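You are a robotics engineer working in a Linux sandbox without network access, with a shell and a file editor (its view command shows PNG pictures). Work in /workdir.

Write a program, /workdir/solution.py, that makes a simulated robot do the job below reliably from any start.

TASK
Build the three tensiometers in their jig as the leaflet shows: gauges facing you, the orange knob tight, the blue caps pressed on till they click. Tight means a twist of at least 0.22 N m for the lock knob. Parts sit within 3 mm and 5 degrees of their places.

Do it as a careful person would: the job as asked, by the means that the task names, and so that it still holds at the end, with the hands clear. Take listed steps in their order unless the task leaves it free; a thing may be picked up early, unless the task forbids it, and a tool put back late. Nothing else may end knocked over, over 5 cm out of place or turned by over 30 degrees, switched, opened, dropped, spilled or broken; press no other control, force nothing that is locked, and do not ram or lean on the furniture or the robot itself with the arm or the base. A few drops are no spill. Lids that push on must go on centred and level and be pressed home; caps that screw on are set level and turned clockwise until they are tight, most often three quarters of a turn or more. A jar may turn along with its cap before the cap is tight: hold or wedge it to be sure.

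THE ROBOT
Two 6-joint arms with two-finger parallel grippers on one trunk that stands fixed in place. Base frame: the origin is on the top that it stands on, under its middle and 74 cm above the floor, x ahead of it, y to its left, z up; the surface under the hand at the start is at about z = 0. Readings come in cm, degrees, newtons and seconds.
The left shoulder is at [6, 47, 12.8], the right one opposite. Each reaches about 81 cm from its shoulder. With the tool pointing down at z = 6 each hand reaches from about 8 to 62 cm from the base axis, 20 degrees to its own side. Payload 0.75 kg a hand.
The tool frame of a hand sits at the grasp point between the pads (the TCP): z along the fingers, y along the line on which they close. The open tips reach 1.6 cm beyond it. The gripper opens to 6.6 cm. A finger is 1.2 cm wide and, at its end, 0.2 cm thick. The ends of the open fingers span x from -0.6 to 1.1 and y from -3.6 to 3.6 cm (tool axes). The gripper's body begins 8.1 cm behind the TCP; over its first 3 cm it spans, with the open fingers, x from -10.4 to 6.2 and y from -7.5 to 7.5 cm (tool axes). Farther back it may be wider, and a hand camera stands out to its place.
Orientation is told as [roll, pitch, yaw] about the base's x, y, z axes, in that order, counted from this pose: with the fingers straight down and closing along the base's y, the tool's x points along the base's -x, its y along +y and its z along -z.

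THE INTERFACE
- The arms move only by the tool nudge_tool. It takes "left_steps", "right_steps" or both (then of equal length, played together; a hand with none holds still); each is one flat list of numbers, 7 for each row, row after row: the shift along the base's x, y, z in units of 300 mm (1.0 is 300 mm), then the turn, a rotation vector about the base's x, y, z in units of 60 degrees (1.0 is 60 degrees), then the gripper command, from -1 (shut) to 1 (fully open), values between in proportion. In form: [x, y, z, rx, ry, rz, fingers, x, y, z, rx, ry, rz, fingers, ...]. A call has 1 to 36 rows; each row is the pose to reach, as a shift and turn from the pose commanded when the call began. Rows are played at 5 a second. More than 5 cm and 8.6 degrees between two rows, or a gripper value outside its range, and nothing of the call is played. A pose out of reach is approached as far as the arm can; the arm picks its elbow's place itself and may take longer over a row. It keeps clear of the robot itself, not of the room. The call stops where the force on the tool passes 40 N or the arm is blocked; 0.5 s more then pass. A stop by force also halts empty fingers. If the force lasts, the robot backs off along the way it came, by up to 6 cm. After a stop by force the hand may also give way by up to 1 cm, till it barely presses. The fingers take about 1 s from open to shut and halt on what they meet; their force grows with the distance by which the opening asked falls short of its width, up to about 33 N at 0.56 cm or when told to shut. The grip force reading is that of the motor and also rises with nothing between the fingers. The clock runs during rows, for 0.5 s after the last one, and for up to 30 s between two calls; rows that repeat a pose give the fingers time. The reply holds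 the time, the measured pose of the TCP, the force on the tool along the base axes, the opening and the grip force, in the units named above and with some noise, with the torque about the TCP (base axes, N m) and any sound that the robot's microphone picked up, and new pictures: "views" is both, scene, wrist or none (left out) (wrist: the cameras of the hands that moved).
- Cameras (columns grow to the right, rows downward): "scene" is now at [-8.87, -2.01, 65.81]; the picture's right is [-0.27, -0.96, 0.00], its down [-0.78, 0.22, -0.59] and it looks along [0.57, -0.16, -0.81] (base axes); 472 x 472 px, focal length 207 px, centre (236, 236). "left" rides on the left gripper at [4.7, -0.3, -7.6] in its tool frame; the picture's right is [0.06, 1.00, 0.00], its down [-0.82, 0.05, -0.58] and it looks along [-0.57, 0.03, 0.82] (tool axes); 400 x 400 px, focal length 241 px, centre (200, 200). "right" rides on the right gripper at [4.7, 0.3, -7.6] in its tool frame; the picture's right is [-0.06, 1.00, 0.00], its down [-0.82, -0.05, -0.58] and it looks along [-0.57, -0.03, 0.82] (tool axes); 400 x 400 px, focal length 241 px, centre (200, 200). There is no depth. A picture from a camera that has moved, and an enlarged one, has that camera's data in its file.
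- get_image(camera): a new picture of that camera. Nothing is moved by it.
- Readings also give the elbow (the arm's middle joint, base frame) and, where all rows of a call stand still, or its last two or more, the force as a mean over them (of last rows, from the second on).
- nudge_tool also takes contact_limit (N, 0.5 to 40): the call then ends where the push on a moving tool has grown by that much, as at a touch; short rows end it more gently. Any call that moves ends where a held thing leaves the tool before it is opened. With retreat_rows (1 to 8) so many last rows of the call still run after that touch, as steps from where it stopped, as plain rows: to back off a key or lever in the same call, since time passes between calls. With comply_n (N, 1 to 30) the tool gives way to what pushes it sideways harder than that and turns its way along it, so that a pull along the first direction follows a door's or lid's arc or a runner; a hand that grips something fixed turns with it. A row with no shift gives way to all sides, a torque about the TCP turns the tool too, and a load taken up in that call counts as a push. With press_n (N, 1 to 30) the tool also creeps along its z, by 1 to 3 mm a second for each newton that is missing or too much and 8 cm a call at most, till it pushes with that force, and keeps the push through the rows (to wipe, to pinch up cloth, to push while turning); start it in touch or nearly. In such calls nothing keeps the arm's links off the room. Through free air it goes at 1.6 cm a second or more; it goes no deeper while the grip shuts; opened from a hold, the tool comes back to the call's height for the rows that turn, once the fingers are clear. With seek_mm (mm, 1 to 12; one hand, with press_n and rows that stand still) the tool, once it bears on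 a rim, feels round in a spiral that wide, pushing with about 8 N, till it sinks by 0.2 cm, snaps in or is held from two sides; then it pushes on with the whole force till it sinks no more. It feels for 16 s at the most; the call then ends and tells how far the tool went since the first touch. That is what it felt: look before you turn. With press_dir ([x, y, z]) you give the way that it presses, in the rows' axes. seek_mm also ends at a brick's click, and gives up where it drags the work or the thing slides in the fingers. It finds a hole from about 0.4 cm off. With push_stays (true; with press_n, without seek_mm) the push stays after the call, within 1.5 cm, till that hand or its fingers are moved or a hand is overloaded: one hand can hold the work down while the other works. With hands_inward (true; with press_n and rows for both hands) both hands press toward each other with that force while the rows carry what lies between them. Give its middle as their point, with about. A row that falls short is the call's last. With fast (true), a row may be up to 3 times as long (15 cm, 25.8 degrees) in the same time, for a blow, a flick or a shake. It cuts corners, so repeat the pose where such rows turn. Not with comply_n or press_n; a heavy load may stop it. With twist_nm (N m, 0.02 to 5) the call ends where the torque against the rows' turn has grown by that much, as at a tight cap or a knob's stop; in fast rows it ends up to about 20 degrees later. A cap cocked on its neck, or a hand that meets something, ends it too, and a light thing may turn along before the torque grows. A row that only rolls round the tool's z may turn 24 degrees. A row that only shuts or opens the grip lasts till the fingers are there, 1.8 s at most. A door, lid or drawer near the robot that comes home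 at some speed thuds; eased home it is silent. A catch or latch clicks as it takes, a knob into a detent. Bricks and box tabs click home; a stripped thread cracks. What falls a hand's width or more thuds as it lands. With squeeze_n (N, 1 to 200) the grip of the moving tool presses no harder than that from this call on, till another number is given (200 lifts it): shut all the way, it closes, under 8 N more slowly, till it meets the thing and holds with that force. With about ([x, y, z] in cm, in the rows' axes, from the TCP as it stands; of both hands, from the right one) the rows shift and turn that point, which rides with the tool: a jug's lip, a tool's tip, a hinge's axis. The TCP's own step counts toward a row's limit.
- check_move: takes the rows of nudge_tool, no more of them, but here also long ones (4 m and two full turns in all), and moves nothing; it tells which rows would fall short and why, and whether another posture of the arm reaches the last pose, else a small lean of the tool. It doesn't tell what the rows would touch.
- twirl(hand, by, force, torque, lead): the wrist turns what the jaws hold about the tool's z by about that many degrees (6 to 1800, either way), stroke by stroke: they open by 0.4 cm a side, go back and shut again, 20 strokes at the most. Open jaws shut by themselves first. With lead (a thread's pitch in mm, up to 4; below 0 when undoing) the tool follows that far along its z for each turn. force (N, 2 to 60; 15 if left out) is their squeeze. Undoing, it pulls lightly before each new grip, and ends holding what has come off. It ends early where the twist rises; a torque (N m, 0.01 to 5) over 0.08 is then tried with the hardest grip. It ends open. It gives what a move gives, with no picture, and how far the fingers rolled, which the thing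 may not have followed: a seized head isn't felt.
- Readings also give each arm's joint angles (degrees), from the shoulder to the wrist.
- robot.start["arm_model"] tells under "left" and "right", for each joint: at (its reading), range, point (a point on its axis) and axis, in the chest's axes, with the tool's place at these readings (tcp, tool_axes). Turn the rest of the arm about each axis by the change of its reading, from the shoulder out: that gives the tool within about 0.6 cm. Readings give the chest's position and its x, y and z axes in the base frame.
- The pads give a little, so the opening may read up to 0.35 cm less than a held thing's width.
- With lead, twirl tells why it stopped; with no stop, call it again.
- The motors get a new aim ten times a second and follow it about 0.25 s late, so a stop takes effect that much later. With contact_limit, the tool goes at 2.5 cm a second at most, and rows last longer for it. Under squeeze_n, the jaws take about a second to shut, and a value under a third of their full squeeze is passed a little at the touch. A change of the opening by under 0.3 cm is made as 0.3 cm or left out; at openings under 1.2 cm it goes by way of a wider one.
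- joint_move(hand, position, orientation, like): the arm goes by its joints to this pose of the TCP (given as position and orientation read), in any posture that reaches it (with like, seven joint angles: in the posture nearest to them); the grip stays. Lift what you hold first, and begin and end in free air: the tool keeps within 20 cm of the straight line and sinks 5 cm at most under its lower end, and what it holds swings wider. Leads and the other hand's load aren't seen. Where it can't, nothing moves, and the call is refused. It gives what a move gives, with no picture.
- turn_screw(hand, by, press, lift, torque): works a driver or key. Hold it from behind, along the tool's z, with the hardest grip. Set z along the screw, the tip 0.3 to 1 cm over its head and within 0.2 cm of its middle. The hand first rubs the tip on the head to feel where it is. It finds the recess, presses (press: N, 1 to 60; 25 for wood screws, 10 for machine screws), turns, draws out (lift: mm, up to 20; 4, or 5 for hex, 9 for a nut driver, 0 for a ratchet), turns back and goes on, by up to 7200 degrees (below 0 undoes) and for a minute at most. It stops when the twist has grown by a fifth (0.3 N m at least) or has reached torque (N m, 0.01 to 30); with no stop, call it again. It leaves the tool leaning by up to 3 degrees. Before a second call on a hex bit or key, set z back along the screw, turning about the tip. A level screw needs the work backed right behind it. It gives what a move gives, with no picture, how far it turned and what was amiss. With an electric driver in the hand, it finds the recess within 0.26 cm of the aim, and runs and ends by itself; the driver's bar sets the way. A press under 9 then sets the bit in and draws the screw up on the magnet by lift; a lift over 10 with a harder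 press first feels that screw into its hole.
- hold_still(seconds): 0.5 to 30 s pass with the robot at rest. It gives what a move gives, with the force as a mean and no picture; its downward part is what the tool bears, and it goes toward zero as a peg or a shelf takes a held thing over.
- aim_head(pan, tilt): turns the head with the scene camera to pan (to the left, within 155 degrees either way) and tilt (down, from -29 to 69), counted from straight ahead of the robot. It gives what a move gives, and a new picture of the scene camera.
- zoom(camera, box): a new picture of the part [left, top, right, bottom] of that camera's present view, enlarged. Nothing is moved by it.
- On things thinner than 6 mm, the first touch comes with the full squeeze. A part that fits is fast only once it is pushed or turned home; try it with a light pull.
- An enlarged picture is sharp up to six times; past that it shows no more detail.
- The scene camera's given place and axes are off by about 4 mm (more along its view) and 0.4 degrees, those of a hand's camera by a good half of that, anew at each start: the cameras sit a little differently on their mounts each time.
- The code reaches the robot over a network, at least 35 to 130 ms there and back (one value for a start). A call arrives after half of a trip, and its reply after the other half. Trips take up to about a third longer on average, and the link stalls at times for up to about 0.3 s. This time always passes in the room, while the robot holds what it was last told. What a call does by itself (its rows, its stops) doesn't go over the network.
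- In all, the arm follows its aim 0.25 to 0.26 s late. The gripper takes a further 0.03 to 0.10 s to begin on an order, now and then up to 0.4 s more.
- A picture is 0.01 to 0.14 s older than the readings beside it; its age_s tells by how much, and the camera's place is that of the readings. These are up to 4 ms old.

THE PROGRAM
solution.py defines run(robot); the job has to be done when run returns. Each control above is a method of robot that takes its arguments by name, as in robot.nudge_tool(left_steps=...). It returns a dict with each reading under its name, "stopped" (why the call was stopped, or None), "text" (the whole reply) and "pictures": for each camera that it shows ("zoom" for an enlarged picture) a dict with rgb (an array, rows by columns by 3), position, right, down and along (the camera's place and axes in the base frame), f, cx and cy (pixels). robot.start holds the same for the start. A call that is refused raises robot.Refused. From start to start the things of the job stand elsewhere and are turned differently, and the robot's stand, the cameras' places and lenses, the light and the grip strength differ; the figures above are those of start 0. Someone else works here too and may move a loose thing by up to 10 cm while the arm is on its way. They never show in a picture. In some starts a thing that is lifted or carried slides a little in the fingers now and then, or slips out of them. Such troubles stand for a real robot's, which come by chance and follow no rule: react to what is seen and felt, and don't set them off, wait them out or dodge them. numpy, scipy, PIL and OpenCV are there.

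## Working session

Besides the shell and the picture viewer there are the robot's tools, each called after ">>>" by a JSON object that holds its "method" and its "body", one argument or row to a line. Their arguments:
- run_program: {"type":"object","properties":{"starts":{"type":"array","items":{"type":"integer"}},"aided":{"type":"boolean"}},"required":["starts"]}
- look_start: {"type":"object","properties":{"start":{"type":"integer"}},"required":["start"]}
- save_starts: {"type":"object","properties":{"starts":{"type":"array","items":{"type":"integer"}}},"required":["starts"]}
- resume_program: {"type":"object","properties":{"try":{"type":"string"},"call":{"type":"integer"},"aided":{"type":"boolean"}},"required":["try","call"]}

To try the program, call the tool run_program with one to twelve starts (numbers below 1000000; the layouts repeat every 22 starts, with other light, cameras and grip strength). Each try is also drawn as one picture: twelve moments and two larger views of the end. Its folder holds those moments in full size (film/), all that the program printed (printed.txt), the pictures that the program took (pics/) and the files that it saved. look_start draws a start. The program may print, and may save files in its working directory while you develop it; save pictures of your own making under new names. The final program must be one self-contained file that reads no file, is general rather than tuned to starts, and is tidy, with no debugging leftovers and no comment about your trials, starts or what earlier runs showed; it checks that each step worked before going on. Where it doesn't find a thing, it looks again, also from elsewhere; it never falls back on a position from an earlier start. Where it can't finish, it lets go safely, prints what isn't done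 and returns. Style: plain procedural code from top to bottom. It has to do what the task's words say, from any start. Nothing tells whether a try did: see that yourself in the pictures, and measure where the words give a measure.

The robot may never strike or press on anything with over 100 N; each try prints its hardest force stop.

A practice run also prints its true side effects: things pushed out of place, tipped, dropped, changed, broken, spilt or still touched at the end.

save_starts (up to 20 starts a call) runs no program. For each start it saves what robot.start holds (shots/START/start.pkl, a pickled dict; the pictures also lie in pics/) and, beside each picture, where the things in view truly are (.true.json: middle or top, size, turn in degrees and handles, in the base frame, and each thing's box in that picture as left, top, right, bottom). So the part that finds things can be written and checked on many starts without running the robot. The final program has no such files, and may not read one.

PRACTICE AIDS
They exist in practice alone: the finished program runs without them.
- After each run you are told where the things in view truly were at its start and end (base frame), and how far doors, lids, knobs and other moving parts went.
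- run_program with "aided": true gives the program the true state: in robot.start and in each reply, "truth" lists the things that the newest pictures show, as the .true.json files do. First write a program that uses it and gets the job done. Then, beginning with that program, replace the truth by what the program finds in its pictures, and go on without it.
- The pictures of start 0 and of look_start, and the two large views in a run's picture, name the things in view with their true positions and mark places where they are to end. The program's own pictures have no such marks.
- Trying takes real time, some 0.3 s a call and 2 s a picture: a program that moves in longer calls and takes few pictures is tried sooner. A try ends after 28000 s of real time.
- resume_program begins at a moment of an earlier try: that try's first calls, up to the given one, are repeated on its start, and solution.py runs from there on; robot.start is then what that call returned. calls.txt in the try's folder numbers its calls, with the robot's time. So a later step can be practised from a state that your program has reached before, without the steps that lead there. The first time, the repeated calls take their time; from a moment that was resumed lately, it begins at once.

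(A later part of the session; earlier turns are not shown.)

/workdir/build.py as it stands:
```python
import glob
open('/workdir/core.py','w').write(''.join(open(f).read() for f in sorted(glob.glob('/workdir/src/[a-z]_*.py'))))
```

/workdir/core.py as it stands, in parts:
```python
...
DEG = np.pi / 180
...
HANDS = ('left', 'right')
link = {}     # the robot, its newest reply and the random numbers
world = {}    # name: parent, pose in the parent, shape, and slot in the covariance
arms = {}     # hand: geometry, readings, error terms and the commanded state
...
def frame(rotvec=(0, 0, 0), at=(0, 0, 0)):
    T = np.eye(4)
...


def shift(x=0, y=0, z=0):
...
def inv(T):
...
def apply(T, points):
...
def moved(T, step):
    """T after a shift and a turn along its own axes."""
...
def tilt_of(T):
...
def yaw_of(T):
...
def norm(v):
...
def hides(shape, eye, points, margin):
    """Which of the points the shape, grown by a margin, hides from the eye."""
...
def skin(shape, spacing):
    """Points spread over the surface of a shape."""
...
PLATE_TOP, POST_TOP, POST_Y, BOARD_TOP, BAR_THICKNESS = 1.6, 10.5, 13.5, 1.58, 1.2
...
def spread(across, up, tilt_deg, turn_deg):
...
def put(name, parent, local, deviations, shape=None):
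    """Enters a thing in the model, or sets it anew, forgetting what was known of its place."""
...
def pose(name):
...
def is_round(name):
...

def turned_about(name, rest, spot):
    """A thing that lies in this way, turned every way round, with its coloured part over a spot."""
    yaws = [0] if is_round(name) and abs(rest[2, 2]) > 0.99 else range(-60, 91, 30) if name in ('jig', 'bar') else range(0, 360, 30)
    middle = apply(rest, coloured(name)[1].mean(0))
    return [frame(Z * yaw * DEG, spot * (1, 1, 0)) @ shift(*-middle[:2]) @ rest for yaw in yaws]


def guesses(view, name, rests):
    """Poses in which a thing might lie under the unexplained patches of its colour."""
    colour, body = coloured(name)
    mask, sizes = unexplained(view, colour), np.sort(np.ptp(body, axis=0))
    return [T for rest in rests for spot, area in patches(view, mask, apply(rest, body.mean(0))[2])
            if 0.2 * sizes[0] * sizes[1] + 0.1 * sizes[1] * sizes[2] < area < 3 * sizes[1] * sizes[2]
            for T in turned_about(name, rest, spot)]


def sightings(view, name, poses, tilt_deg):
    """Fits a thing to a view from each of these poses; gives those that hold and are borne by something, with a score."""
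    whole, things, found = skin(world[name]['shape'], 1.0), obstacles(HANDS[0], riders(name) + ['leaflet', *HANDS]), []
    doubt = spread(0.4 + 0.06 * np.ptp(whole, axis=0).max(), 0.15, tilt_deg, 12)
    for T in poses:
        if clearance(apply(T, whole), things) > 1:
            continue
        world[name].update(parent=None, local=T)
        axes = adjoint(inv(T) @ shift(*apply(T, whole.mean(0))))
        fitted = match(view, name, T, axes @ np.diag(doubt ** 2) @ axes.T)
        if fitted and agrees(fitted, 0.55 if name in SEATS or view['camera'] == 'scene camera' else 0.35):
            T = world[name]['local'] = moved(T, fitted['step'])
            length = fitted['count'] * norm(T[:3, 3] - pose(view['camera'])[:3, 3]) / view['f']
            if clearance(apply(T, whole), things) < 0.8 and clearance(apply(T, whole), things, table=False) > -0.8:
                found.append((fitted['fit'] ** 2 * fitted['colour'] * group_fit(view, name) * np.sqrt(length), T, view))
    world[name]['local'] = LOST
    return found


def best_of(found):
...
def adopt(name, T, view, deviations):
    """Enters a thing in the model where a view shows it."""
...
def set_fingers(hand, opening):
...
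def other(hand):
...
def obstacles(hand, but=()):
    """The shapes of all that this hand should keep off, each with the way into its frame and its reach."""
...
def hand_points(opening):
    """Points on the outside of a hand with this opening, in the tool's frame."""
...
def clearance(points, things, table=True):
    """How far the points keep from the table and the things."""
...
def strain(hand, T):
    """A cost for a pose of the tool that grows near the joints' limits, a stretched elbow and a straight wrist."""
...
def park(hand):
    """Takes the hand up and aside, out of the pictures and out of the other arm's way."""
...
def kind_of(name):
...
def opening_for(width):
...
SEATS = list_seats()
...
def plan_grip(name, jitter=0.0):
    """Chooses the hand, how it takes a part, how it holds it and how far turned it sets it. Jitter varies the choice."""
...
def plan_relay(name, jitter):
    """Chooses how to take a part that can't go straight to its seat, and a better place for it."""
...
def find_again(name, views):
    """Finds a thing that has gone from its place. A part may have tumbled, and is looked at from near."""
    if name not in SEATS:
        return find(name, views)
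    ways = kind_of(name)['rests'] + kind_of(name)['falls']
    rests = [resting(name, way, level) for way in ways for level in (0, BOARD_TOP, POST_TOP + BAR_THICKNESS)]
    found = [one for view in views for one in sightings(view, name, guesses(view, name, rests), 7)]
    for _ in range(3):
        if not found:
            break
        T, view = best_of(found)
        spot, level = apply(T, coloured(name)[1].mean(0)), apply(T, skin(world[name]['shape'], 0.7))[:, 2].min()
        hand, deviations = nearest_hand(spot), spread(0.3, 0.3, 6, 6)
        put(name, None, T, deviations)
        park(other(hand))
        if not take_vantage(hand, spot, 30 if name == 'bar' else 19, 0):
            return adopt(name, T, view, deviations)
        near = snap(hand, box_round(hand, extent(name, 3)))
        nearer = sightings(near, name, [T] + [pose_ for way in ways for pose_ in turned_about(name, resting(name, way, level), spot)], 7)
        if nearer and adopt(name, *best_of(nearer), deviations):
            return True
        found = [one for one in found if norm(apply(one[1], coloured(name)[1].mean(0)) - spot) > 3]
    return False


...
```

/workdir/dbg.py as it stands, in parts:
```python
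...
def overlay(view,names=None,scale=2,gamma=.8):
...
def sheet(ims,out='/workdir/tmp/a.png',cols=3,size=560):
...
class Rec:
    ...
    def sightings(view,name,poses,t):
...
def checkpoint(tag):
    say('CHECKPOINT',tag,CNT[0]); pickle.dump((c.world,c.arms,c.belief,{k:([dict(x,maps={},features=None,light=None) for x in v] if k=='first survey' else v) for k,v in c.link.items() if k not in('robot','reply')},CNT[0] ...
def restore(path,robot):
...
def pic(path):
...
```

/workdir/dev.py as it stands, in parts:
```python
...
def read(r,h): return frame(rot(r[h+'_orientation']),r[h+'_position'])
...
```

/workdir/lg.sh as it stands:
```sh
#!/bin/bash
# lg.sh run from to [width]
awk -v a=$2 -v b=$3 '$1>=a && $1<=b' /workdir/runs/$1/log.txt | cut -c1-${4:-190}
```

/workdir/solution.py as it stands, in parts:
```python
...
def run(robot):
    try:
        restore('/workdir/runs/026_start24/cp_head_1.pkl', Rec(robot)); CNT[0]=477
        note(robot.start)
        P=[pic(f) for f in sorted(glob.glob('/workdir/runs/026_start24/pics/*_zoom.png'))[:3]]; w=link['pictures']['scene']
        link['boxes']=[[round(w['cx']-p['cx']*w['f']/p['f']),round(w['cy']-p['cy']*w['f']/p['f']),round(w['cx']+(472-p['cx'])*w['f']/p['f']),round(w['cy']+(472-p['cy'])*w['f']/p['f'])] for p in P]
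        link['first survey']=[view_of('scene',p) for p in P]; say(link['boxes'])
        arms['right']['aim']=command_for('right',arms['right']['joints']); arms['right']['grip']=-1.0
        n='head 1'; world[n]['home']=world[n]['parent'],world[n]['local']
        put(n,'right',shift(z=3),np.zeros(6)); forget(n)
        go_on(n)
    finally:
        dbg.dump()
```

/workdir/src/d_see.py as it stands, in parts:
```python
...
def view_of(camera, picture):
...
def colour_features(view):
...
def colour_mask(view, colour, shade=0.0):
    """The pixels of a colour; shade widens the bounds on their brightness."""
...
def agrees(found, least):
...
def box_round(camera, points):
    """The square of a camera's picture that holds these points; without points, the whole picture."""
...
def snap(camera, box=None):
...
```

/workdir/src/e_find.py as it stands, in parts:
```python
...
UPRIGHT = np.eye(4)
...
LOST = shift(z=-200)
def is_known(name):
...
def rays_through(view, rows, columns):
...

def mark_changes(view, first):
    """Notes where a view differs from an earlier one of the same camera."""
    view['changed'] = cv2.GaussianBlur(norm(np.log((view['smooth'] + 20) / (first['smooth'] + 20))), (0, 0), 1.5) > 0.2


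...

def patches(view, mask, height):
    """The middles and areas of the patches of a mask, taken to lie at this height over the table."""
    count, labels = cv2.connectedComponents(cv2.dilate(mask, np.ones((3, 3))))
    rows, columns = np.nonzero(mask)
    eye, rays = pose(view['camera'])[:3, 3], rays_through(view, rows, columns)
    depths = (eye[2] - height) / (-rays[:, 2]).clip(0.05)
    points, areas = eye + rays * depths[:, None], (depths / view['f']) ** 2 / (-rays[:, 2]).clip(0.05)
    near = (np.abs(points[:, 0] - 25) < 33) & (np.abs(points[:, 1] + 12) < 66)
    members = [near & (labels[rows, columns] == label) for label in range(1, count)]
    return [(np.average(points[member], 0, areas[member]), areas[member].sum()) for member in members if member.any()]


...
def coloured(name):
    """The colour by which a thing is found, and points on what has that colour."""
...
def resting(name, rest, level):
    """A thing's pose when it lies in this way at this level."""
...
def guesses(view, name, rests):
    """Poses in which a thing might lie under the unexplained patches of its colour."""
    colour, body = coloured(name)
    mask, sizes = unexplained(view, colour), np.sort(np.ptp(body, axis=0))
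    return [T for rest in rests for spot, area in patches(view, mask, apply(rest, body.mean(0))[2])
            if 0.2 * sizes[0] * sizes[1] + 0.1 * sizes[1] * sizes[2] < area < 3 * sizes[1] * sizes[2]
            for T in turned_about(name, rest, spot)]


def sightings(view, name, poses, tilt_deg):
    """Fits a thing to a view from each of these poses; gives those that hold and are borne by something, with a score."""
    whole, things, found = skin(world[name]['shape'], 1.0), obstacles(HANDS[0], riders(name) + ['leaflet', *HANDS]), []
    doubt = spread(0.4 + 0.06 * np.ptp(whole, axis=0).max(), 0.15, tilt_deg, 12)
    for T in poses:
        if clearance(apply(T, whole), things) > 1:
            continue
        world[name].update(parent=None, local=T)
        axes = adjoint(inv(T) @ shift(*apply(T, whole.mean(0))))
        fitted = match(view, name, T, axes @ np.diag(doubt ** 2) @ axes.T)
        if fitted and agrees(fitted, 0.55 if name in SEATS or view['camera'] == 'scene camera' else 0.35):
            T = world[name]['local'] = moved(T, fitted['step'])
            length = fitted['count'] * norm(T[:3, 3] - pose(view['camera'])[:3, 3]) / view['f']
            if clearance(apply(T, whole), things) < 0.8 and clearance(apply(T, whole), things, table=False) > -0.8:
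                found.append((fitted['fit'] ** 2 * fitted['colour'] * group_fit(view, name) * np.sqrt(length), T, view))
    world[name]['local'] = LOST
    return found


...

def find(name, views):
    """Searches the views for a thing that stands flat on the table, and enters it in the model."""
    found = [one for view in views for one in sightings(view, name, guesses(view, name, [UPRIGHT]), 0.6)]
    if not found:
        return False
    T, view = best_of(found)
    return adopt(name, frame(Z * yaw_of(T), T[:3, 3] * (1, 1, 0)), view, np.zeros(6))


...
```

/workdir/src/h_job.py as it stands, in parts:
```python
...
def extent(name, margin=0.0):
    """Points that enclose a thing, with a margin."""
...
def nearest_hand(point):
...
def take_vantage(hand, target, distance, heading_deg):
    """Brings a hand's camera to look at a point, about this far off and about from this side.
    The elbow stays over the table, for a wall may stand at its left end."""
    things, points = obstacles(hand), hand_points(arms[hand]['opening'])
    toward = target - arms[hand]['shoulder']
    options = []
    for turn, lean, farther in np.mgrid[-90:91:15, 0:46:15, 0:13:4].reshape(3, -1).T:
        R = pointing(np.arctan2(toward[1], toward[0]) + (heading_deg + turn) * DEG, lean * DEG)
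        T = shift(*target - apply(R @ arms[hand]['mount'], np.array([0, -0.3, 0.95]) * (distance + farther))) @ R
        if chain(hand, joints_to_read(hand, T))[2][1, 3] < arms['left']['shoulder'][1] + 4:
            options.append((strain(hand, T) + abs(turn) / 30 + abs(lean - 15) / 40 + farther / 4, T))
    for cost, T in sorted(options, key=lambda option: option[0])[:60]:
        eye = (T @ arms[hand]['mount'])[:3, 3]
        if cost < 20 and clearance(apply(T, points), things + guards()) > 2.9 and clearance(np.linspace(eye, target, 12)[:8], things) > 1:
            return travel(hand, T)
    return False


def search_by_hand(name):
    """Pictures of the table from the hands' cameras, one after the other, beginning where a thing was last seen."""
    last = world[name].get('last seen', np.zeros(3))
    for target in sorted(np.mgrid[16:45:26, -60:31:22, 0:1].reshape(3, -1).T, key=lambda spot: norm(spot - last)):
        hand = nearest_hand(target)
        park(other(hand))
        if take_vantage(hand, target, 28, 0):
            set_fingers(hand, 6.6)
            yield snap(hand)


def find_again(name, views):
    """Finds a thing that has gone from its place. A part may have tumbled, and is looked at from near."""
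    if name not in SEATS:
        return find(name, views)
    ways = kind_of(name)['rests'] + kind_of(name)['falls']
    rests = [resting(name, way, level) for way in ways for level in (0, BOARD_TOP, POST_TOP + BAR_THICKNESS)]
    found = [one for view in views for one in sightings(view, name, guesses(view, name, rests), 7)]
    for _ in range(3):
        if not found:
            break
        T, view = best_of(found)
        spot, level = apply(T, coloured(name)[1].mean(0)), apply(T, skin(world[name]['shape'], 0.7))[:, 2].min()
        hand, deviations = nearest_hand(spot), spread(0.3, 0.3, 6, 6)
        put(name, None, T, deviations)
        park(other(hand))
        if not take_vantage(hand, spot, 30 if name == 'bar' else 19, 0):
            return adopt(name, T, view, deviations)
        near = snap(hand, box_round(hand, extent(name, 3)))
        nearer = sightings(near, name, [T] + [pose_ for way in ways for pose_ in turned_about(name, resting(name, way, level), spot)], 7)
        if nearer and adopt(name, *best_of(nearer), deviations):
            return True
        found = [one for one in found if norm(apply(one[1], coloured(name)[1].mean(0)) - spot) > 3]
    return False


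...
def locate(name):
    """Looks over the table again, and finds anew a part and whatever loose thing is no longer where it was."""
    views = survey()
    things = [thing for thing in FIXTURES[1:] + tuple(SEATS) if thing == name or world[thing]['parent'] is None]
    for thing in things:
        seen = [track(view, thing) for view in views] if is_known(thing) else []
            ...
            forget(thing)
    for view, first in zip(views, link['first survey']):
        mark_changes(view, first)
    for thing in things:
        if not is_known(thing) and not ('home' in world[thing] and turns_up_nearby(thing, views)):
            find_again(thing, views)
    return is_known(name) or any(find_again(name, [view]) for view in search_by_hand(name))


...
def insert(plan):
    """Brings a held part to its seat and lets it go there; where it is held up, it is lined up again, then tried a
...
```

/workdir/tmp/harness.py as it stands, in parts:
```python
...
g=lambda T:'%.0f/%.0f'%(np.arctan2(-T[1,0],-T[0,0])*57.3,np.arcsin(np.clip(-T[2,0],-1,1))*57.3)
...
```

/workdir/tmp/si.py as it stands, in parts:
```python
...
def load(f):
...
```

View /workdir/tmp/a.png

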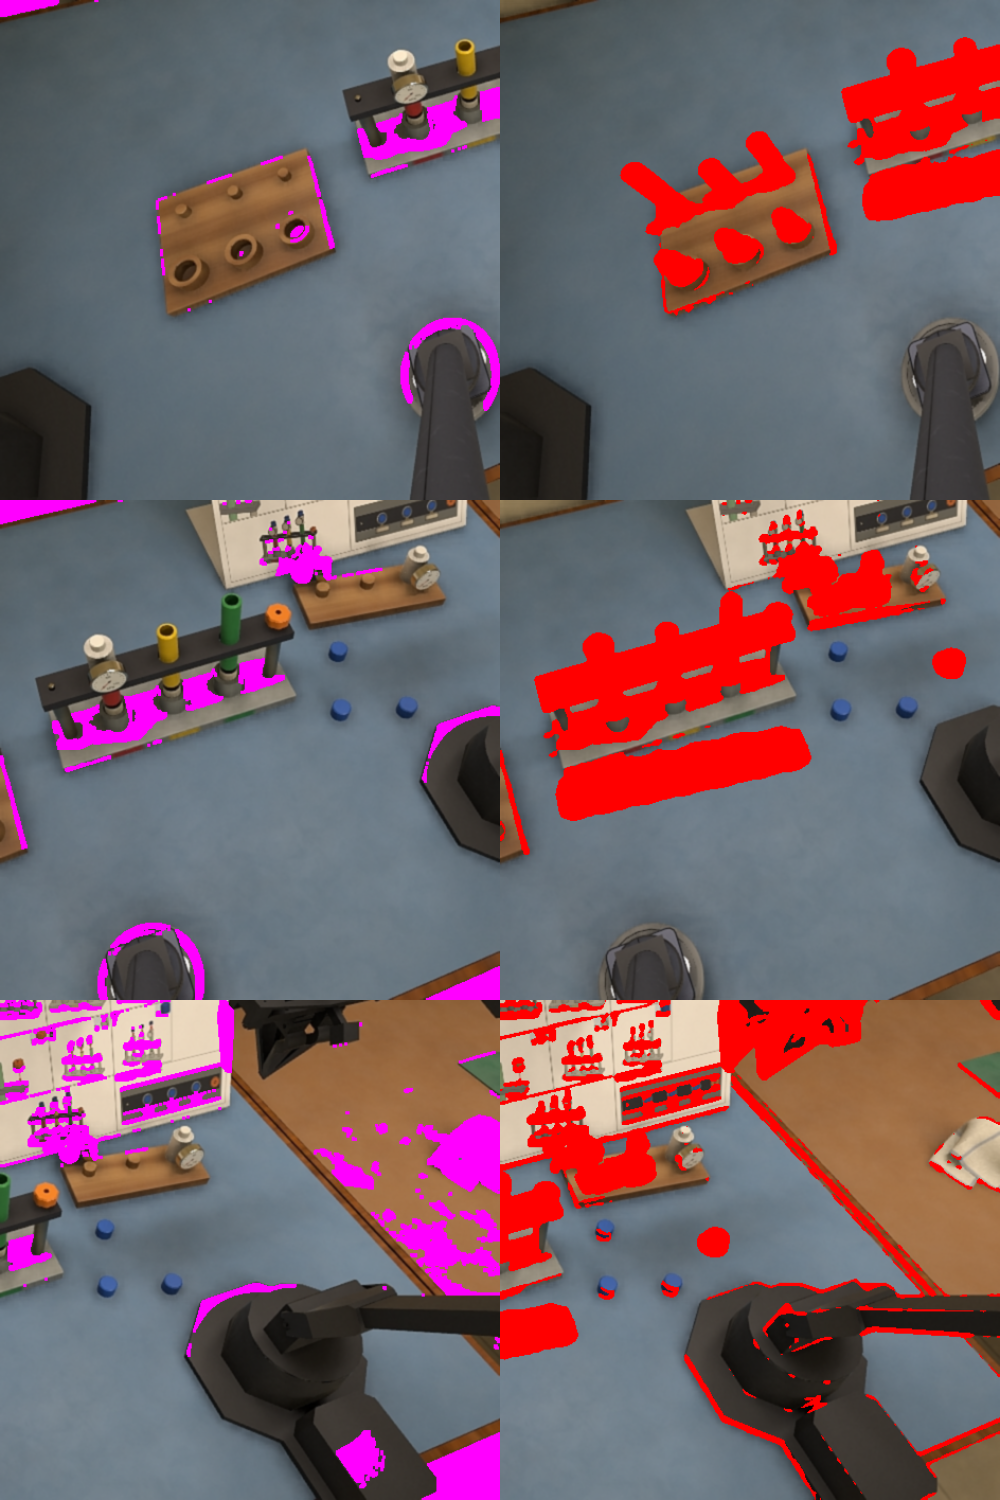

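```bash
cd /workdir && python3 - <<'EOF'
p='src/e_find.py'; s=open(p).read()
old=s[s.index("def mark_changes(view, first):"):s.index("def patches(")]
new='''def with_changes(view, first):
    """A copy of a view that notes where it differs, by more than a shadow, from an earlier one."""
    change = cv2.GaussianBlur(colour_features(view) - colour_features(first), (0, 0), 1.5)
    return dict(view, changed=(change[..., 0] > 0.25) | (norm(change[..., 1:]) > 0.2))


def unexplained(view, colour):
    """A copy of a view in which a colour counts only where no known thing accounts for it.
    In a view of changes it counts only where they are, and what stands still accounts for none."""
    mask = colour_mask(view, colour) & view.get('changed', True)
    rows, columns = np.nonzero(mask)
    eye = pose(view['camera'])[:3, 3]
    far = eye + 200 * rays_through(view, rows, columns)
    for name in (*SEATS, *HANDS) if 'changed' in view else world:
        if world[name]['shape'] and is_known(name):
            covered = hides(world[name]['shape'], apply(inv(pose(name)), eye), apply(inv(pose(name)), far), 0.3)
            mask[rows[covered], columns[covered]] = False
    mask = cv2.morphologyEx(mask.astype(np.uint8), cv2.MORPH_OPEN, np.ones((3, 3)))
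    return dict(view, maps={(colour, 0.0): mask, (colour, 0.5): cv2.dilate(mask, np.ones((3, 3)))})


'''
s=s.replace(old,new)
s=s.replace("mask, sizes = unexplained(view, colour), np.sort","mask, sizes = colour_mask(view, colour), np.sort")
s=s.replace('under the unexplained patches','under the patches')
old=s[s.index("def find(name, views):"):s.index("    if not found:\n        return False")]
new='''def search_for(name, views, rests, tilt_deg):
    views = [unexplained(view, coloured(name)[0]) for view in views]
    return [found for view in views for found in sightings(view, name, guesses(view, name, rests), tilt_deg)]


def find(name, views):
    """Searches the views for a thing that stands flat on the table, and enters it in the model."""
    found = search_for(name, views, [UPRIGHT], 0.6)
'''
s=s.replace(old,new)
s=s.replace("def sightings(view, name, poses, tilt_deg):","def sightings(view, name, poses, tilt_deg, least=None):")
s=s.replace("def sightings(view, name, poses, tilt_deg, least=None):","def sightings(view, name, poses, tilt_deg):")
s=s.replace("agrees(fitted, 0.55 if name in SEATS or view['camera'] == 'scene camera' else 0.35)","agrees(fitted, 0.55 if view['camera'] == 'scene camera' else 0.68 if name in SEATS else 0.35)")
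open(p,'w').write(s)
p='src/h_job.py'; s=open(p).read()
s=s.replace("found = [one for view in views for one in sightings(view, name, guesses(view, name, rests), 7)]","found = search_for(name, views, rests, 7)")
s=s.replace('''    for view, first in zip(views, link['first survey']):
        mark_changes(view, first)
''','''    changes = [with_changes(view, first) for view, first in zip(views, link['first survey'])]
''').replace("            find_again(thing, views)\n    return is_known(name) or any(","            find_again(thing, changes)\n    return is_known(name) or find_again(name, views) or any(")
open(p,'w').write(s)
p='dbg.py'; s=open(p).read()
s=s.replace("dict(x,maps={},features=None,light=None)","{k:v for k,v in x.items() if k not in('features','light')}|{'maps':{}}")
open(p,'w').write(s)
EOF
python3 build.py; cat > tmp/si2.py <<'EOF'
import sys,time; sys.path.insert(0,'/workdir/tmp')
from si import *
F=sorted(glob.glob('/workdir/runs/026_start24/pics/*_zoom.png'))[:3]; ims=[]
for f,p in zip(sorted(glob.glob('runs/031_start24/si_0481*.pkl')),F):
    name,poses,view=load(f); world[name]['local']=LOST; t=time.time()
    v=with_changes(view,view_of('scene',pic(p))); u=unexplained(v,'white')
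    im=view['smooth'].clip(0,255).astype('u1'); a=im.copy(); a[v['changed']]=(255,0,0); a[colour_mask(u,'white')>0]=(255,0,255); ims.append(a)
    ways=kind_of(name)['rests']+kind_of(name)['falls']
    rests=[resting(name,w,l) for w in ways for l in (0,BOARD_TOP,11.7)]
    G=guesses(u,name,rests); r=sightings(u,name,G,7); r.sort(key=lambda o:-o[0])
    print(len(G),'%.0fs'%(time.time()-t),*['%.2f %s t%.0f y%.0f;'%(sc,T[:3,3].round(1),c.tilt_of(T)*57.3,c.yaw_of(T)*57.3) for sc,T,_ in r[:4]])
sheet(ims,cols=3,size=500)
EOF
python3 tmp/si2.py
```

```text
0 0s
180 4s 1.42 [ 49.4 -39.    1.6] t84 y47; 1.41 [ 47.9 -37.8   2.6] t74 y-46; 1.39 [ 47.9 -38.7   3.3] t89 y-139; 1.27 [ 49.4 -39.    1.7] t85 y47;
348 5s 1.41 [ 48.  -38.3   3.3] t87 y-8; 1.39 [ 47.8 -38.6   3.2] t87 y-140; 1.31 [ 47.9 -38.4   3.3] t87 y-137; 1.27 [ 46.5 -37.7   4.8] t86 y9;
```

View /workdir/tmp/a.png

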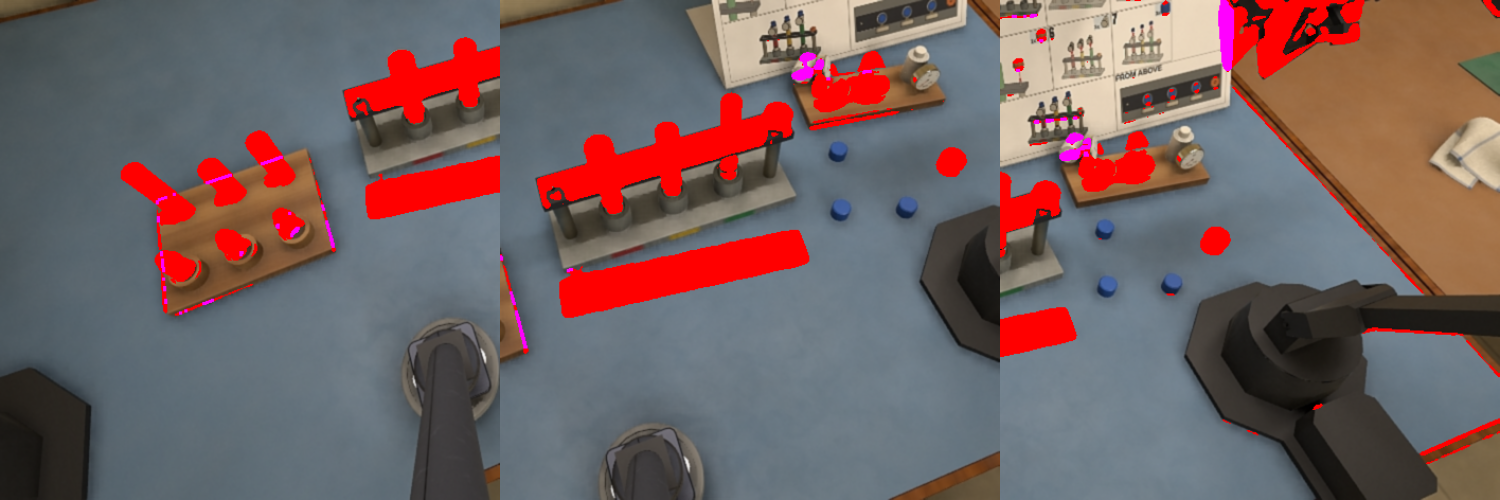

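```bash
cd /workdir && python3 - <<'EOF'
p='src/e_find.py'; s=open(p).read()
s=s.replace(".max(), 0.15, tilt_deg, 12)",".max(), 0.1 + tilt_deg / 18, tilt_deg, 12)")
old=s[s.index("def turned_about("):s.index("def guesses(")]
new='''def turned_about(name, rest, eye, spot):
    """A thing that lies in this way, turned every way round, with its coloured part in line with an eye and a spot."""
    yaws = [0] if is_round(name) and abs(rest[2, 2]) > 0.99 else range(-60, 91, 30) if name in ('jig', 'bar') else range(0, 360, 30)
    middle = apply(rest, coloured(name)[1].mean(0))
    spot = eye + (spot - eye) * (middle[2] - eye[2]) / (spot[2] - eye[2])
    return [frame(Z * yaw * DEG, spot) @ shift(*-middle) @ rest for yaw in yaws]


'''
s=s.replace(old,new).replace("turned_about(name, rest, spot)]","turned_about(name, rest, pose(view['camera'])[:3, 3], spot)]")
open(p,'w').write(s)
p='src/h_job.py'; s=open(p).read()
s=s.replace("spot, level = apply(T, coloured(name)[1].mean(0)), apply(T, skin(world[name]['shape'], 0.7))[:, 2].min()","spot, eye = apply(T, coloured(name)[1].mean(0)), view['eye']")
s=s.replace("[T] + [pose_ for way in ways for pose_ in turned_about(name, resting(name, way, level), spot)], 7)","[T] + [guess for rest in rests for guess in turned_about(name, rest, eye, spot)], 10)")
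s=s.replace("search_for(name, views, rests, 7)","search_for(name, views, rests, 10)")
s=s.replace("        spot, eye = apply(T, coloured(name)[1].mean(0)), view['eye']\n","        spot, eye = apply(T, coloured(name)[1].mean(0)), pose(view['camera'])[:3, 3]\n")
open(p,'w').write(s)
EOF
python3 build.py; sed -n '/^def find_again/,/^def turns_up/p' core.py
```

```text
def find_again(name, views):
    """Finds a thing that has gone from its place. A part may have tumbled, and is looked at from near."""
    if name not in SEATS:
        return find(name, views)
    ways = kind_of(name)['rests'] + kind_of(name)['falls']
    rests = [resting(name, way, level) for way in ways for level in (0, BOARD_TOP, POST_TOP + BAR_THICKNESS)]
    found = search_for(name, views, rests, 10)
    for _ in range(3):
        if not found:
            break
        T, view = best_of(found)
        spot, eye = apply(T, coloured(name)[1].mean(0)), pose(view['camera'])[:3, 3]
        hand, deviations = nearest_hand(spot), spread(0.3, 0.3, 6, 6)
        put(name, None, T, deviations)
        park(other(hand))
        if not take_vantage(hand, spot, 30 if name == 'bar' else 19, 0):
            return adopt(name, T, view, deviations)
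        near = snap(hand, box_round(hand, extent(name, 3)))
        nearer = sightings(near, name, [T] + [guess for rest in rests for guess in turned_about(name, rest, eye, spot)], 10)
        if nearer and adopt(name, *best_of(nearer), deviations):
            return True
        found = [one for one in found if norm(apply(one[1], coloured(name)[1].mean(0)) - spot) > 3]
    return False


def turns_up_nearby(name, views):
```

```bash
cd /workdir && python3 - <<'EOF'
p='src/h_job.py'; s=open(p).read()
old=s[s.index("    found = search_for(name, views, rests, 10)"):s.index("def turns_up_nearby")]
new='''    found, eye, middle = search_for(name, views, rests, 10), pose(views[0]['camera'])[:3, 3], coloured(name)[1].mean(0)
    for _ in range(3):
        if not found:
            break
        T = best_of(found)[0]
        spot, deviations = apply(T, middle), spread(0.3, 0.3, 6, 6)
        hand = nearest_hand(spot)
        put(name, None, T, deviations)
        park(other(hand))
        if not take_vantage(hand, spot, 30 if name == 'bar' else 19, 0):
            return True
        view = snap(hand, box_round(hand, extent(name, 3)))
        nearer = sightings(view, name, [T] + [guess for rest in rests for guess in turned_about(name, rest, eye, spot)], 10)
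        if nearer and adopt(name, *best_of(nearer), deviations):
            return True
        found = [one for one in found if norm(apply(one[1], middle) - spot) > 3]
    return False


'''
s=s.replace(old,new); open(p,'w').write(s)
EOF
python3 build.py
```

```text
(no output)
```

>>> {"method": "resume_program", "body": {
  "try": "026_start24",
  "call": 477
}}

```text
start 24: the program ran to its end; ended at 962 s after 33 calls; force stops 0; side effects: none; picture: runs/032_start24/film.png
truly, at the start (base frame, cm): porous tip middle [20.3, 25.6, 4.9], turned -177.0 degrees; tensiometer shaft middle [29.0, 19.8, 5.4], turned -177.0 degrees; gauge head middle [40.5, -38.6, 4.4], turned -83.0 degrees; porous tip middle [20.6, 19.4, 4.9], turned -177.0 degrees; tensiometer shaft middle [29.3, 13.6, 6.4], turned -177.0 degrees; gauge head middle [39.6, -45.2, 4.4], turned -106.0 degrees; porous tip middle [20.9, 13.2, 4.9], turned -177.0 degrees; tensiometer shaft middle [28.7, 26.0, 7.4], turned -177.0 degrees; gauge head middle [38.7, -52.4, 4.4], turned -91.0 degrees; steady bar middle [21.0, -10.5, 0.6], turned -96.0 degrees; filler cap middle [22.4, -32.2, 0.9], turned 163.0 degrees; filler cap middle [31.0, -36.2, 0.9], turned 160.0 degrees; filler cap middle [19.8, -40.5, 0.9], turned 162.0 degrees; lock knob middle [24.0, -49.9, 1.1], turned 153.0 degrees; shaft board middle [24.8, 19.6, 1.8], turned -87.0 degrees; gauge board middle [39.4, -45.3, 1.5], turned -97.0 degrees
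truly, at the end (base frame, cm): porous tip middle [30.5, -4.5, 4.9], turned 165.0 degrees; tensiometer shaft middle [30.4, -4.5, 10.4], turned 120.0 degrees; gauge head middle [29.3, -4.5, 15.2], turned -90.0 degrees; porous tip middle [30.5, -12.0, 4.9], turned -88.0 degrees; tensiometer shaft middle [30.4, -12.0, 11.4], turned -105.0 degrees; gauge head middle [45.0, -45.8, 2.0], turned 178.0 degrees; porous tip middle [30.5, -19.5, 4.9], turned 43.0 degrees; tensiometer shaft middle [30.5, -19.5, 12.4], turned 60.0 degrees; gauge head middle [29.3, -12.1, 17.2], turned -90.0 degrees; steady bar middle [30.6, -12.0, 11.1], turned -90.0 degrees; filler cap middle [22.4, -32.2, 0.9], turned 163.0 degrees; filler cap middle [31.0, -36.2, 0.9], turned 160.0 degrees; filler cap middle [19.8, -40.5, 0.9], turned 162.0 degrees; lock knob middle [30.5, -25.5, 12.7], turned -176.0 degrees; gauge board middle [39.0, -45.3, 1.5], turned -97.0 degrees; leaflet middle [57.2, -47.0, 13.3], turned -90.0 degrees
```

```bash
cd /workdir && ./lg.sh 032_start24 477 560 200 | grep -v "  move" | head -50
```

```text
477 [[8, 187, 234, 413], [148, 153, 358, 363], [245, 118, 460, 333]]
477 CHECKPOINT head 1 477
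478 travel right True t 901.20 q [  0. -19.  97.  -0.  96.  -1.] miss [-0.1   0.34 -0.69]
481 TURNS_UP_NEARBY ['head 1'] False
481 SIGHT scene camera head 1 180 1.06 [ 48.8 -46.4   1.8] t87 y69; 0.96 [ 48.4 -45.1   0.6] t67 y59; 0.92 [ 44.7 -42.3   2.8] t121 y43;
481 SIGHT scene camera head 1 348 1.10 [ 45.3 -44.9  -0.2] t24 y-130; 1.07 [ 44.5 -44.6  -0.7] t23 y-33; 1.02 [ 45.8 -44.4  -0.1] t21 y-106;
482 travel right True t 913.50 q [  3.   7. 107.   0.  55.  -3.] miss [ 0.35 -0.09 -0.2 ]
482 TAKE_VANTAGE ['right'] True
483 SIGHT right camera head 1 181 1.62 [ 49.  -46.    1.8] t84 y-93;
483 ADOPT head 1 True [ 48.99 -46.     1.73] tilt 84 yaw -93 fit 0.77 col 1.00
483 FIND_AGAIN ['head 1'] True
483 LOCATE ['head 1'] True
483 PLAN head 1 right at [ 40.9  -51.62   1.57] tilt 0 (head 0 lean 15 z 5.9) (head 1 lean 15 z 18.9) spin 0 w 3.00
484 fingers right 4.80 4.82 0.00
485 travel right True t 927.90 q [-10.   8. 111.   3.  50. -13.] miss [ 0.18 -0.14 -0.27]
486 look right gauge board + 0.96,0.91 d0.13 | head 1 + 0.83,0.91 d0.04 
488 look right gauge board + 0.98,0.93 d0.01 | head 1 + 0.80,0.89 d0.02 
491 fingers right 0 2.88 23.10
491 TAKE ['head 1'] True
492 LIFT ['head 1'] True
493 travel right True t 941.10 q [ 59.  19.  69. -11.  87.  57.] miss [-0.3  -0.42  0.34]
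494 look right jig + 0.90,0.93 d0.06 | yellow shaft ? | head 1 + 0.76,0.97 d0.11 
495 look scene jig + 0.80,0.96 d0.05 | yellow shaft + 0.88,0.88 d0.02 | head 1 + 0.76,0.82 d0.05 
497 look right jig + 0.84,1.00 d0.01 | yellow shaft ? | head 1 + 0.63,0.94 d0.02 
499 LINE_UP ['head 1'] True
505 LOWER ['head 1'] -0.06
506 fingers right 4.80 4.79 0.10
507 INSERT ['head 1'] True
508 look right jig + 0.81,1.00 d0.02 | head 1 + 0.85,0.94 d0.07 
509 look scene jig + 0.80,0.99 d0.01 | head 1 + 0.87,0.95 d0.02 
509 CHECK ['right', 'head 1'] True
509 FIT head 1 True [-0.02 -0.02 -0.03  0.32 -3.21  0.43] t 956.90
509 STRAIGHTEN ['head 1'] True
510 travel right True t 961.90 q [ -0. -19.  96.  -1.  97.  -2.] miss [-0.28  0.12 -0.1 ]
```

```bash
cd /workdir && cat > tmp/si3.py <<'EOF'
import sys,time; sys.path.insert(0,'/workdir/tmp')
from si import *
name,poses,view=load(sys.argv[1]); world[name]['local']=LOST; t=time.time()
m0=c.match; ALL=[]
def m(view,name,T,cov):
    f=m0(view,name,T,cov)
    if f: ALL.append((f['fit'],f['colour'],f['count'],moved(T,f['step'])))
    return f
c.match=m
r=c.sightings(view,name,poses,10); r.sort(key=lambda o:-o[0]); ALL.sort(key=lambda o:-o[0]*o[2]**.25)
print(len(poses),len(ALL),'%.0fs'%(time.time()-t),*['%.2f %s t%.0f y%.0f;'%(sc,T[:3,3].round(1),c.tilt_of(T)*57.3,c.yaw_of(T)*57.3) for sc,T,_ in r[:4]])
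ims=[]
for f,col,n,T in ALL[:4]:
    world[name]['local']=T; ims.append(overlay(view,[name])); print('%.2f %.2f %d'%(f,col,n),T[:3,3],'mid',apply(T,(-.98,0,2.71)),'x',T[:3,0],'z',T[:3,2])
sheet(ims,cols=2,size=500)
EOF
python3 tmp/si3.py runs/032_start24/si_0483*.pkl
```

```text
181 121 8s 1.39 [ 48.8 -46.    1.6] t79 y-93;
0.72 1.00 166 [ 48.83 -45.95   1.65] mid [ 46.23 -44.84   2.19] x [-0.06 -1.   -0.04] z [-0.98  0.05  0.19]
0.65 1.00 132 [ 49.07 -46.1    1.51] mid [ 46.46 -44.92   1.81] x [-0.07 -1.    0.03] z [-0.99  0.08  0.12]
0.56 0.83 198 [ 45.   -47.03   3.74] mid [ 44.87 -44.52   2.34] x [0.22 0.16 0.96] z [ 0.03  0.98 -0.17]
0.58 0.82 167 [ 45.14 -42.68   2.98] mid [ 46.04 -45.4    3.31] x [-0.99  0.05  0.13] z [-0.03 -0.98  0.17]
```

View /workdir/tmp/a.png

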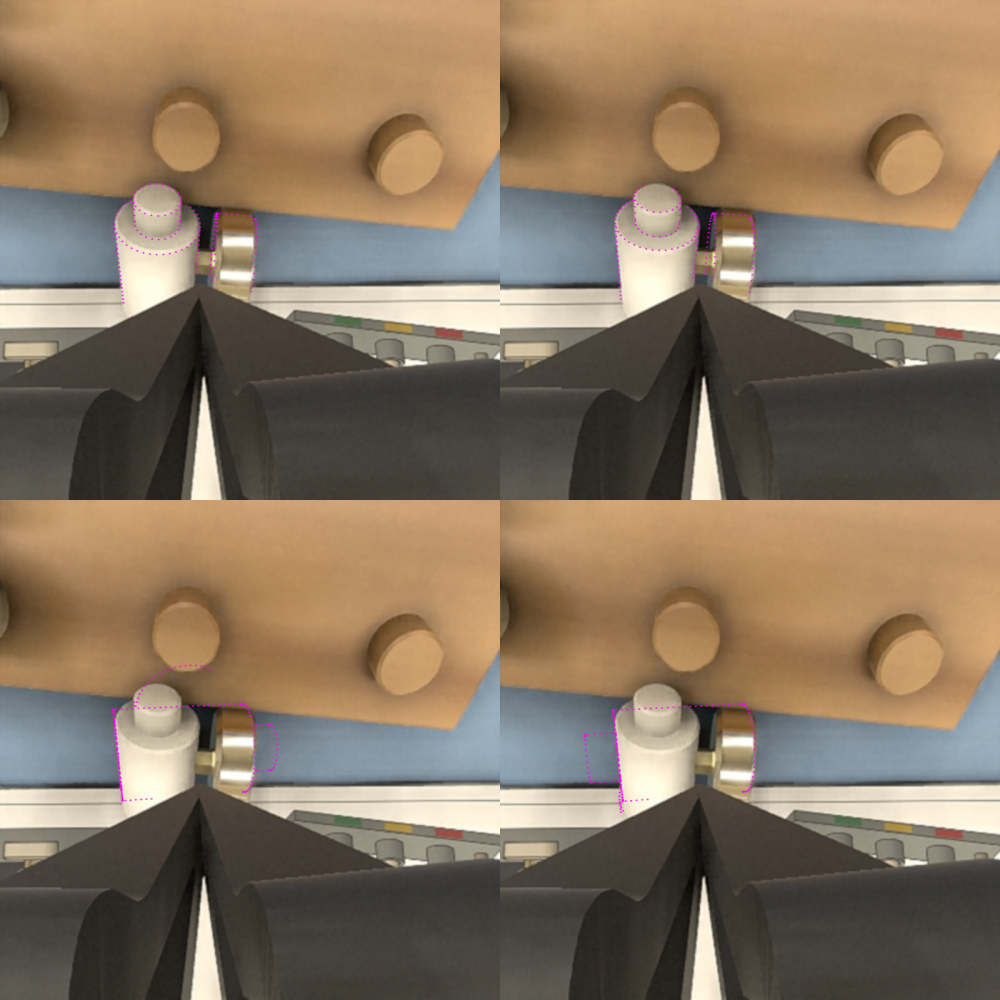

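```bash
cd /workdir && python3 - <<'EOF'
p='src/h_job.py'; s=open(p).read()
s=s.replace("            set_fingers(hand, 6.6)\n            yield snap(hand)","            yield snap(hand)")
s=s.replace("    things, points = obstacles(hand), hand_points(arms[hand]['opening'])\n    toward =","    set_fingers(hand, 6.6)\n    things, points = obstacles(hand), hand_points(6.6)\n    toward =")
open(p,'w').write(s)
EOF
python3 build.py; cat > tmp/si4.py <<'EOF'
import sys,time; sys.path.insert(0,'/workdir/tmp')
from si import *
from harness import oracle,g
name,poses,view=load(sys.argv[1]); world[name]['local']=LOST; link['worker']='right'
for n,node in world.items():
    k={'tip':'TIP','head':'HEAD','cap':'CAP'}.get(n.split()[0])
    if k: node['shape']=getattr(c,k)
r=c.sightings(view,name,poses,10); T=best_of(r)[0]; put(name,None,T,np.zeros(6))
print(T[:3,3],'leaflet',pose('leaflet')[:3,3])
hand='right'
for grip in kind_of(name)['grips']:
    G=T@grip['pose']
    if G[2,2]>-0.3: continue
    pts=apply(G,hand_points(opening_for(grip['width'])))
    worst=min((clearance(pts,[(node['shape'],inv(pose(n)),100)],False),n) for n,node in world.items() if node['shape'] and n not in HANDS)
    print(grip['width'],'%.1f'%grip['cost'],g(G),'strain %.1f'%strain(hand,G),'%.2f %s'%worst,'table %.1f'%pts[:,2].min())
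t=time.time(); print(plan_grip(name)); print(plan_relay(name,0),time.time()-t)
EOF
python3 tmp/si4.py runs/032_start24/si_0483*.pkl
```

```text
[ 48.83 -45.95   1.65] leaflet [ 48. -25.   0.]
3.0 0.0 109/-23 strain 1.5 -0.76 gauge board table -2.7
3.0 0.4 124/-18 strain 0.9 -1.23 head 2 table -1.6
3.0 0.8 137/-11 strain 0.6 -1.27 head 2 table -0.7
3.0 1.1 151/-4 strain 0.5 -1.21 head 2 table -0.2
5.0 6.4 -5/34 strain 3.9 -0.52 head 2 table 1.1
5.0 6.7 -4/22 strain 0.2 -0.01 head 2 table 1.1
5.0 4.1 175/-34 strain 4.6 -0.26 head 2 table 1.1
5.0 4.2 176/-22 strain inf 0.09 head 2 table 1.1
5.0 4.5 176/-11 strain inf 0.65 head 2 table 1.2
5.0 34.5 -3/-11 strain 0.0 -7.10 leaflet table 1.1
5.0 34.0 -4/9 strain 0.0 -2.84 leaflet table 1.1
5.0 35.0 -2/-31 strain 0.0 -7.45 leaflet table 1.0
5.0 30.0 177/11 strain inf -2.58 leaflet table 1.1
5.0 30.5 176/-9 strain inf 0.61 leaflet table 1.1
5.0 30.5 178/31 strain inf -5.85 leaflet table 1.0
None
None 2.1085057258605957
```

```bash
cd /workdir && sed -i "s/go_on(n)/go_on(n,'head 2')/" solution.py
```

```text
(no output)
```

>>> {"method": "resume_program", "body": {
  "try": "026_start24",
  "call": 477
}}

```text
start 24: the program ran to its end; ended at 1046 s after 87 calls; force stops 0; side effects: none; picture: runs/033_start24/film.png
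truly, at the start (base frame, cm): porous tip middle [20.3, 25.6, 4.9], turned -177.0 degrees; tensiometer shaft middle [29.0, 19.8, 5.4], turned -177.0 degrees; gauge head middle [40.5, -38.6, 4.4], turned -83.0 degrees; porous tip middle [20.6, 19.4, 4.9], turned -177.0 degrees; tensiometer shaft middle [29.3, 13.6, 6.4], turned -177.0 degrees; gauge head middle [39.6, -45.2, 4.4], turned -106.0 degrees; porous tip middle [20.9, 13.2, 4.9], turned -177.0 degrees; tensiometer shaft middle [28.7, 26.0, 7.4], turned -177.0 degrees; gauge head middle [38.7, -52.4, 4.4], turned -91.0 degrees; steady bar middle [21.0, -10.5, 0.6], turned -96.0 degrees; filler cap middle [22.4, -32.2, 0.9], turned 163.0 degrees; filler cap middle [31.0, -36.2, 0.9], turned 160.0 degrees; filler cap middle [19.8, -40.5, 0.9], turned 162.0 degrees; lock knob middle [24.0, -49.9, 1.1], turned 153.0 degrees; shaft board middle [24.8, 19.6, 1.8], turned -87.0 degrees; gauge board middle [39.4, -45.3, 1.5], turned -97.0 degrees
truly, at the end (base frame, cm): porous tip middle [30.5, -4.5, 4.9], turned 165.0 degrees; tensiometer shaft middle [30.4, -4.5, 10.4], turned 120.0 degrees; gauge head middle [29.3, -4.5, 15.2], turned -90.0 degrees; porous tip middle [30.5, -12.0, 4.9], turned -88.0 degrees; tensiometer shaft middle [30.4, -12.0, 11.4], turned -105.0 degrees; gauge head middle [29.3, -19.5, 19.2], turned -89.0 degrees; porous tip middle [30.5, -19.5, 4.9], turned 33.0 degrees; tensiometer shaft middle [30.4, -19.5, 12.4], turned 46.0 degrees; gauge head middle [29.3, -12.1, 17.2], turned -89.0 degrees; steady bar middle [30.6, -12.0, 11.1], turned -90.0 degrees; filler cap middle [22.4, -32.2, 0.9], turned 163.0 degrees; filler cap middle [31.0, -36.2, 0.9], turned 160.0 degrees; filler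 cap middle [19.8, -40.5, 0.9], turned 162.0 degrees; lock knob middle [30.5, -25.5, 12.7], turned -176.0 degrees; gauge board middle [39.1, -45.3, 1.5], turned -97.0 degrees; leaflet middle [57.2, -47.0, 13.3], turned -90.0 degrees
```

```bash
cd /workdir && ./lg.sh 033_start24 509 700 200 | head -90
```

```text
509 fingers right 4.80 4.79 0.00
510   move r  miss [-0.2  -0.26 -0.08] 0.3deg push None F [-0.2, -0.9, -3.2]  gap 4.79
510 INSERT ['head 1'] True
511 look right jig + 0.80,1.00 d0.03 | head 1 + 0.84,0.95 d0.07 
512 look scene jig + 0.80,0.99 d0.01 | head 1 + 0.88,0.93 d0.04 
512 CHECK ['right', 'head 1'] True
512 FIT head 1 True [-0.03 -0.03 -0.04  0.38 -3.17  0.54] t 963.80
512 STRAIGHTEN ['head 1'] True
512 CHECKPOINT head 2 512
512 PLAN head 2 right at [ 48.96 -46.     1.78] tilt 84 (head 177 lean 27 z 2.7) (head -89 lean 57 z 20.2) spin 30 w 5.00
513 fingers right 6.60 6.58 0.00
515 travel right True t 976.90 q [   4.   13.  115.   -9.   28. -167.] miss [ 0.54  0.15 -0.05]
516 look right head 2 + 0.75,1.00 d0.15 
517   move r  miss [0.6  0.08 0.13] 2.0deg push None F [0.2, 0.9, 0.8]  gap 6.58
518 look right head 2 + 0.74,1.00 d0.04 
519   move r  miss [0.58 0.16 0.07] 1.8deg push None F [0.2, 0.2, 0.6]  gap 6.58
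520   move r  miss [0.4  0.07 0.2 ] 1.6deg push None F [5.5, -0.3, -2.9]  gap 6.58
521   move r  miss [0.19 0.18 0.02] 0.8deg push None F [-5.1, 0.7, -0.3]  gap 6.58
522   move r  miss [ 0.09  0.02 -0.01] 0.3deg push None F [-1.2, -1.1, -3.1]  gap 6.58
523 fingers right 0 4.90 22.70
523 TAKE ['head 2'] True
524   move r  miss [-0.25  0.26 -0.05] 0.8deg push 0.00 F [-0.5, 1.5, -4.7] h -11.31 gap 4.90
524 LIFT ['head 2'] True
526 travel right True t 999.90 q [ 68.  29.  67. -43. 122. 117.] miss [-1.02 -0.47  0.23]
527 look right jig ? | green shaft + 0.89,1.00 d0.04 | head 2 + 0.70,1.00 d0.36 
528 look scene jig + 0.83,0.96 d0.04 | green shaft + 0.95,1.00 d0.03 | head 2 ? 
529   move r  miss [-1.24 -0.26 -0.06] 3.2deg push None F [2.1, 8.2, 0.8] h 2.44 gap 4.90
530 look right jig ? | green shaft + 0.90,1.00 d0.04 | head 2 + 0.67,1.00 d0.03 
531   move r  miss [-0.9  -0.19 -0.16] 2.8deg push None F [-1.2, -0.8, 0.8] h 1.74 gap 4.90
532   move r  miss [-0.65 -0.12 -0.27] 2.0deg push None F [0.3, 0.2, 1.2] h 1.63 gap 4.90
533   move r  miss [-0.44  0.01 -0.29] 1.6deg push None F [-0.3, 0.5, 1.6] h 1.61 gap 4.90
534   move r  miss [-0.28  0.03 -0.18] 0.9deg push None F [3.4, 7.3, 0.6] h 1.72 gap 4.90
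535   move r  miss [-0.13 -0.03 -0.04] 0.3deg push None F [3.1, 7.5, 0.7] h 1.86 gap 4.90
536   move r  miss [-0.1   0.01 -0.05] 0.2deg push None F [-3.1, -6.4, -1.7] h 1.85 gap 4.90
537   move r  miss [-0.1  -0.   -0.02] 0.2deg push None F [-1.3, -5.1, -2.5] h 1.88 gap 4.90
538   move r  miss [-0.07 -0.   -0.07] 0.2deg push None F [-3.1, -5.3, -1.7] h 1.83 gap 4.90
538 LINE_UP ['head 2'] True
539   move r  miss [0.04 0.04 0.07] 0.2deg push 0.00 F [0.0, 0.7, 1.6] h 1.55 gap 4.90
540   move r  miss [-0.01  0.07  0.16] 0.3deg push 0.00 F [2.4, 6.7, 0.8] h 1.37 gap 4.90
541   move r  miss [-0.  0. -0.] 0.2deg push 0.00 F [2.8, 7.3, 0.0] h 1.01 gap 4.90
542   move r  miss [0.05 0.13 0.14] 0.2deg push 0.00 F [0.9, 0.4, 2.7] h 0.55 gap 4.90
543   move r  miss [0.09 0.12 0.01] 0.0deg push 0.00 F [3.5, 7.7, 1.7] h -0.03 gap 4.90
544 LOWER ['head 2'] -0.03
545 fingers right 6.60 6.61 0.10
546   move r  miss [-0.11 -0.02 -0.1 ] 0.4deg push None F [-0.2, 0.4, -3.9]  gap 6.61
546 INSERT ['head 2'] True
547 look right jig ? | head 2 + 0.72,1.00 d0.28 
548 look scene jig + 0.79,0.97 d0.03 | head 2 ? 
548 CHECK ['right', 'head 2'] True
548 FIT head 2 True [-0.04 -0.08  0.08 -0.15 -2.11 29.85] t 1022.00
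549 fingers right 4.80 4.79 0.10
550 travel right True t 1029.90 q [51.  4. 85. -8. 80. 17.] miss [ 0.24 -0.31 -0.05]
551 look right jig + 0.71,1.00 d0.06 | bar + 0.84,0.67 d0.02 | knob + 0.66,1.00 d0.02 | head 0 + 0.77,0.96 d0.02 | head 1 + 0.82,0.93 d0.05 | head 2 + 0.81,0.98 d0.10 
552   move r  miss [ 0.25 -0.19 -0.05] 1.7deg push None F [2.2, 4.5, 2.3]  gap 4.79
553 look right jig + 0.75,1.00 d0.02 | head 2 + 0.79,0.93 d0.04 
554   move r  miss [ 0.25 -0.11  0.32] 1.5deg push None F [1.7, 3.0, 2.4]  gap 4.79
555   move r  miss [ 0.15  0.01 -0.01] 0.7deg push None F [2.5, 2.7, 1.5]  gap 4.79
556   move r  miss [-0.02 -0.08 -0.05] 0.3deg push None F [-0.3, 0.2, -2.2]  gap 4.79
557 fingers right 0 2.88 22.60
557 TAKE ['head 2'] True
558 look right head 2 + 0.74,0.93 d0.13 
559   move r  miss [ 0.07  0.03 -0.07] 0.4deg push 0.00 F [-2.7, -3.7, 0.0] h -0.02 gap 2.88
560 fingers right 4.80 4.79 0.00
561   move r  miss [-0.26 -0.06 -0.43] 0.7deg push None F [-0.6, -0.2, -3.4]  gap 4.79
562 look right jig + 0.90,1.00 d0.02 | head 2 + 0.86,0.92 d0.24 
563 look scene jig + 0.80,0.99 d0.04 | head 2 + 0.83,0.96 d0.03 
563 CHECK ['right', 'head 2'] True
563 STRAIGHTEN ['head 2'] True
564 travel right True t 1045.90 q [ -1. -19.  96.  -0.  97.  -2.] miss [-0.27 -0.08 -0.2 ]
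```

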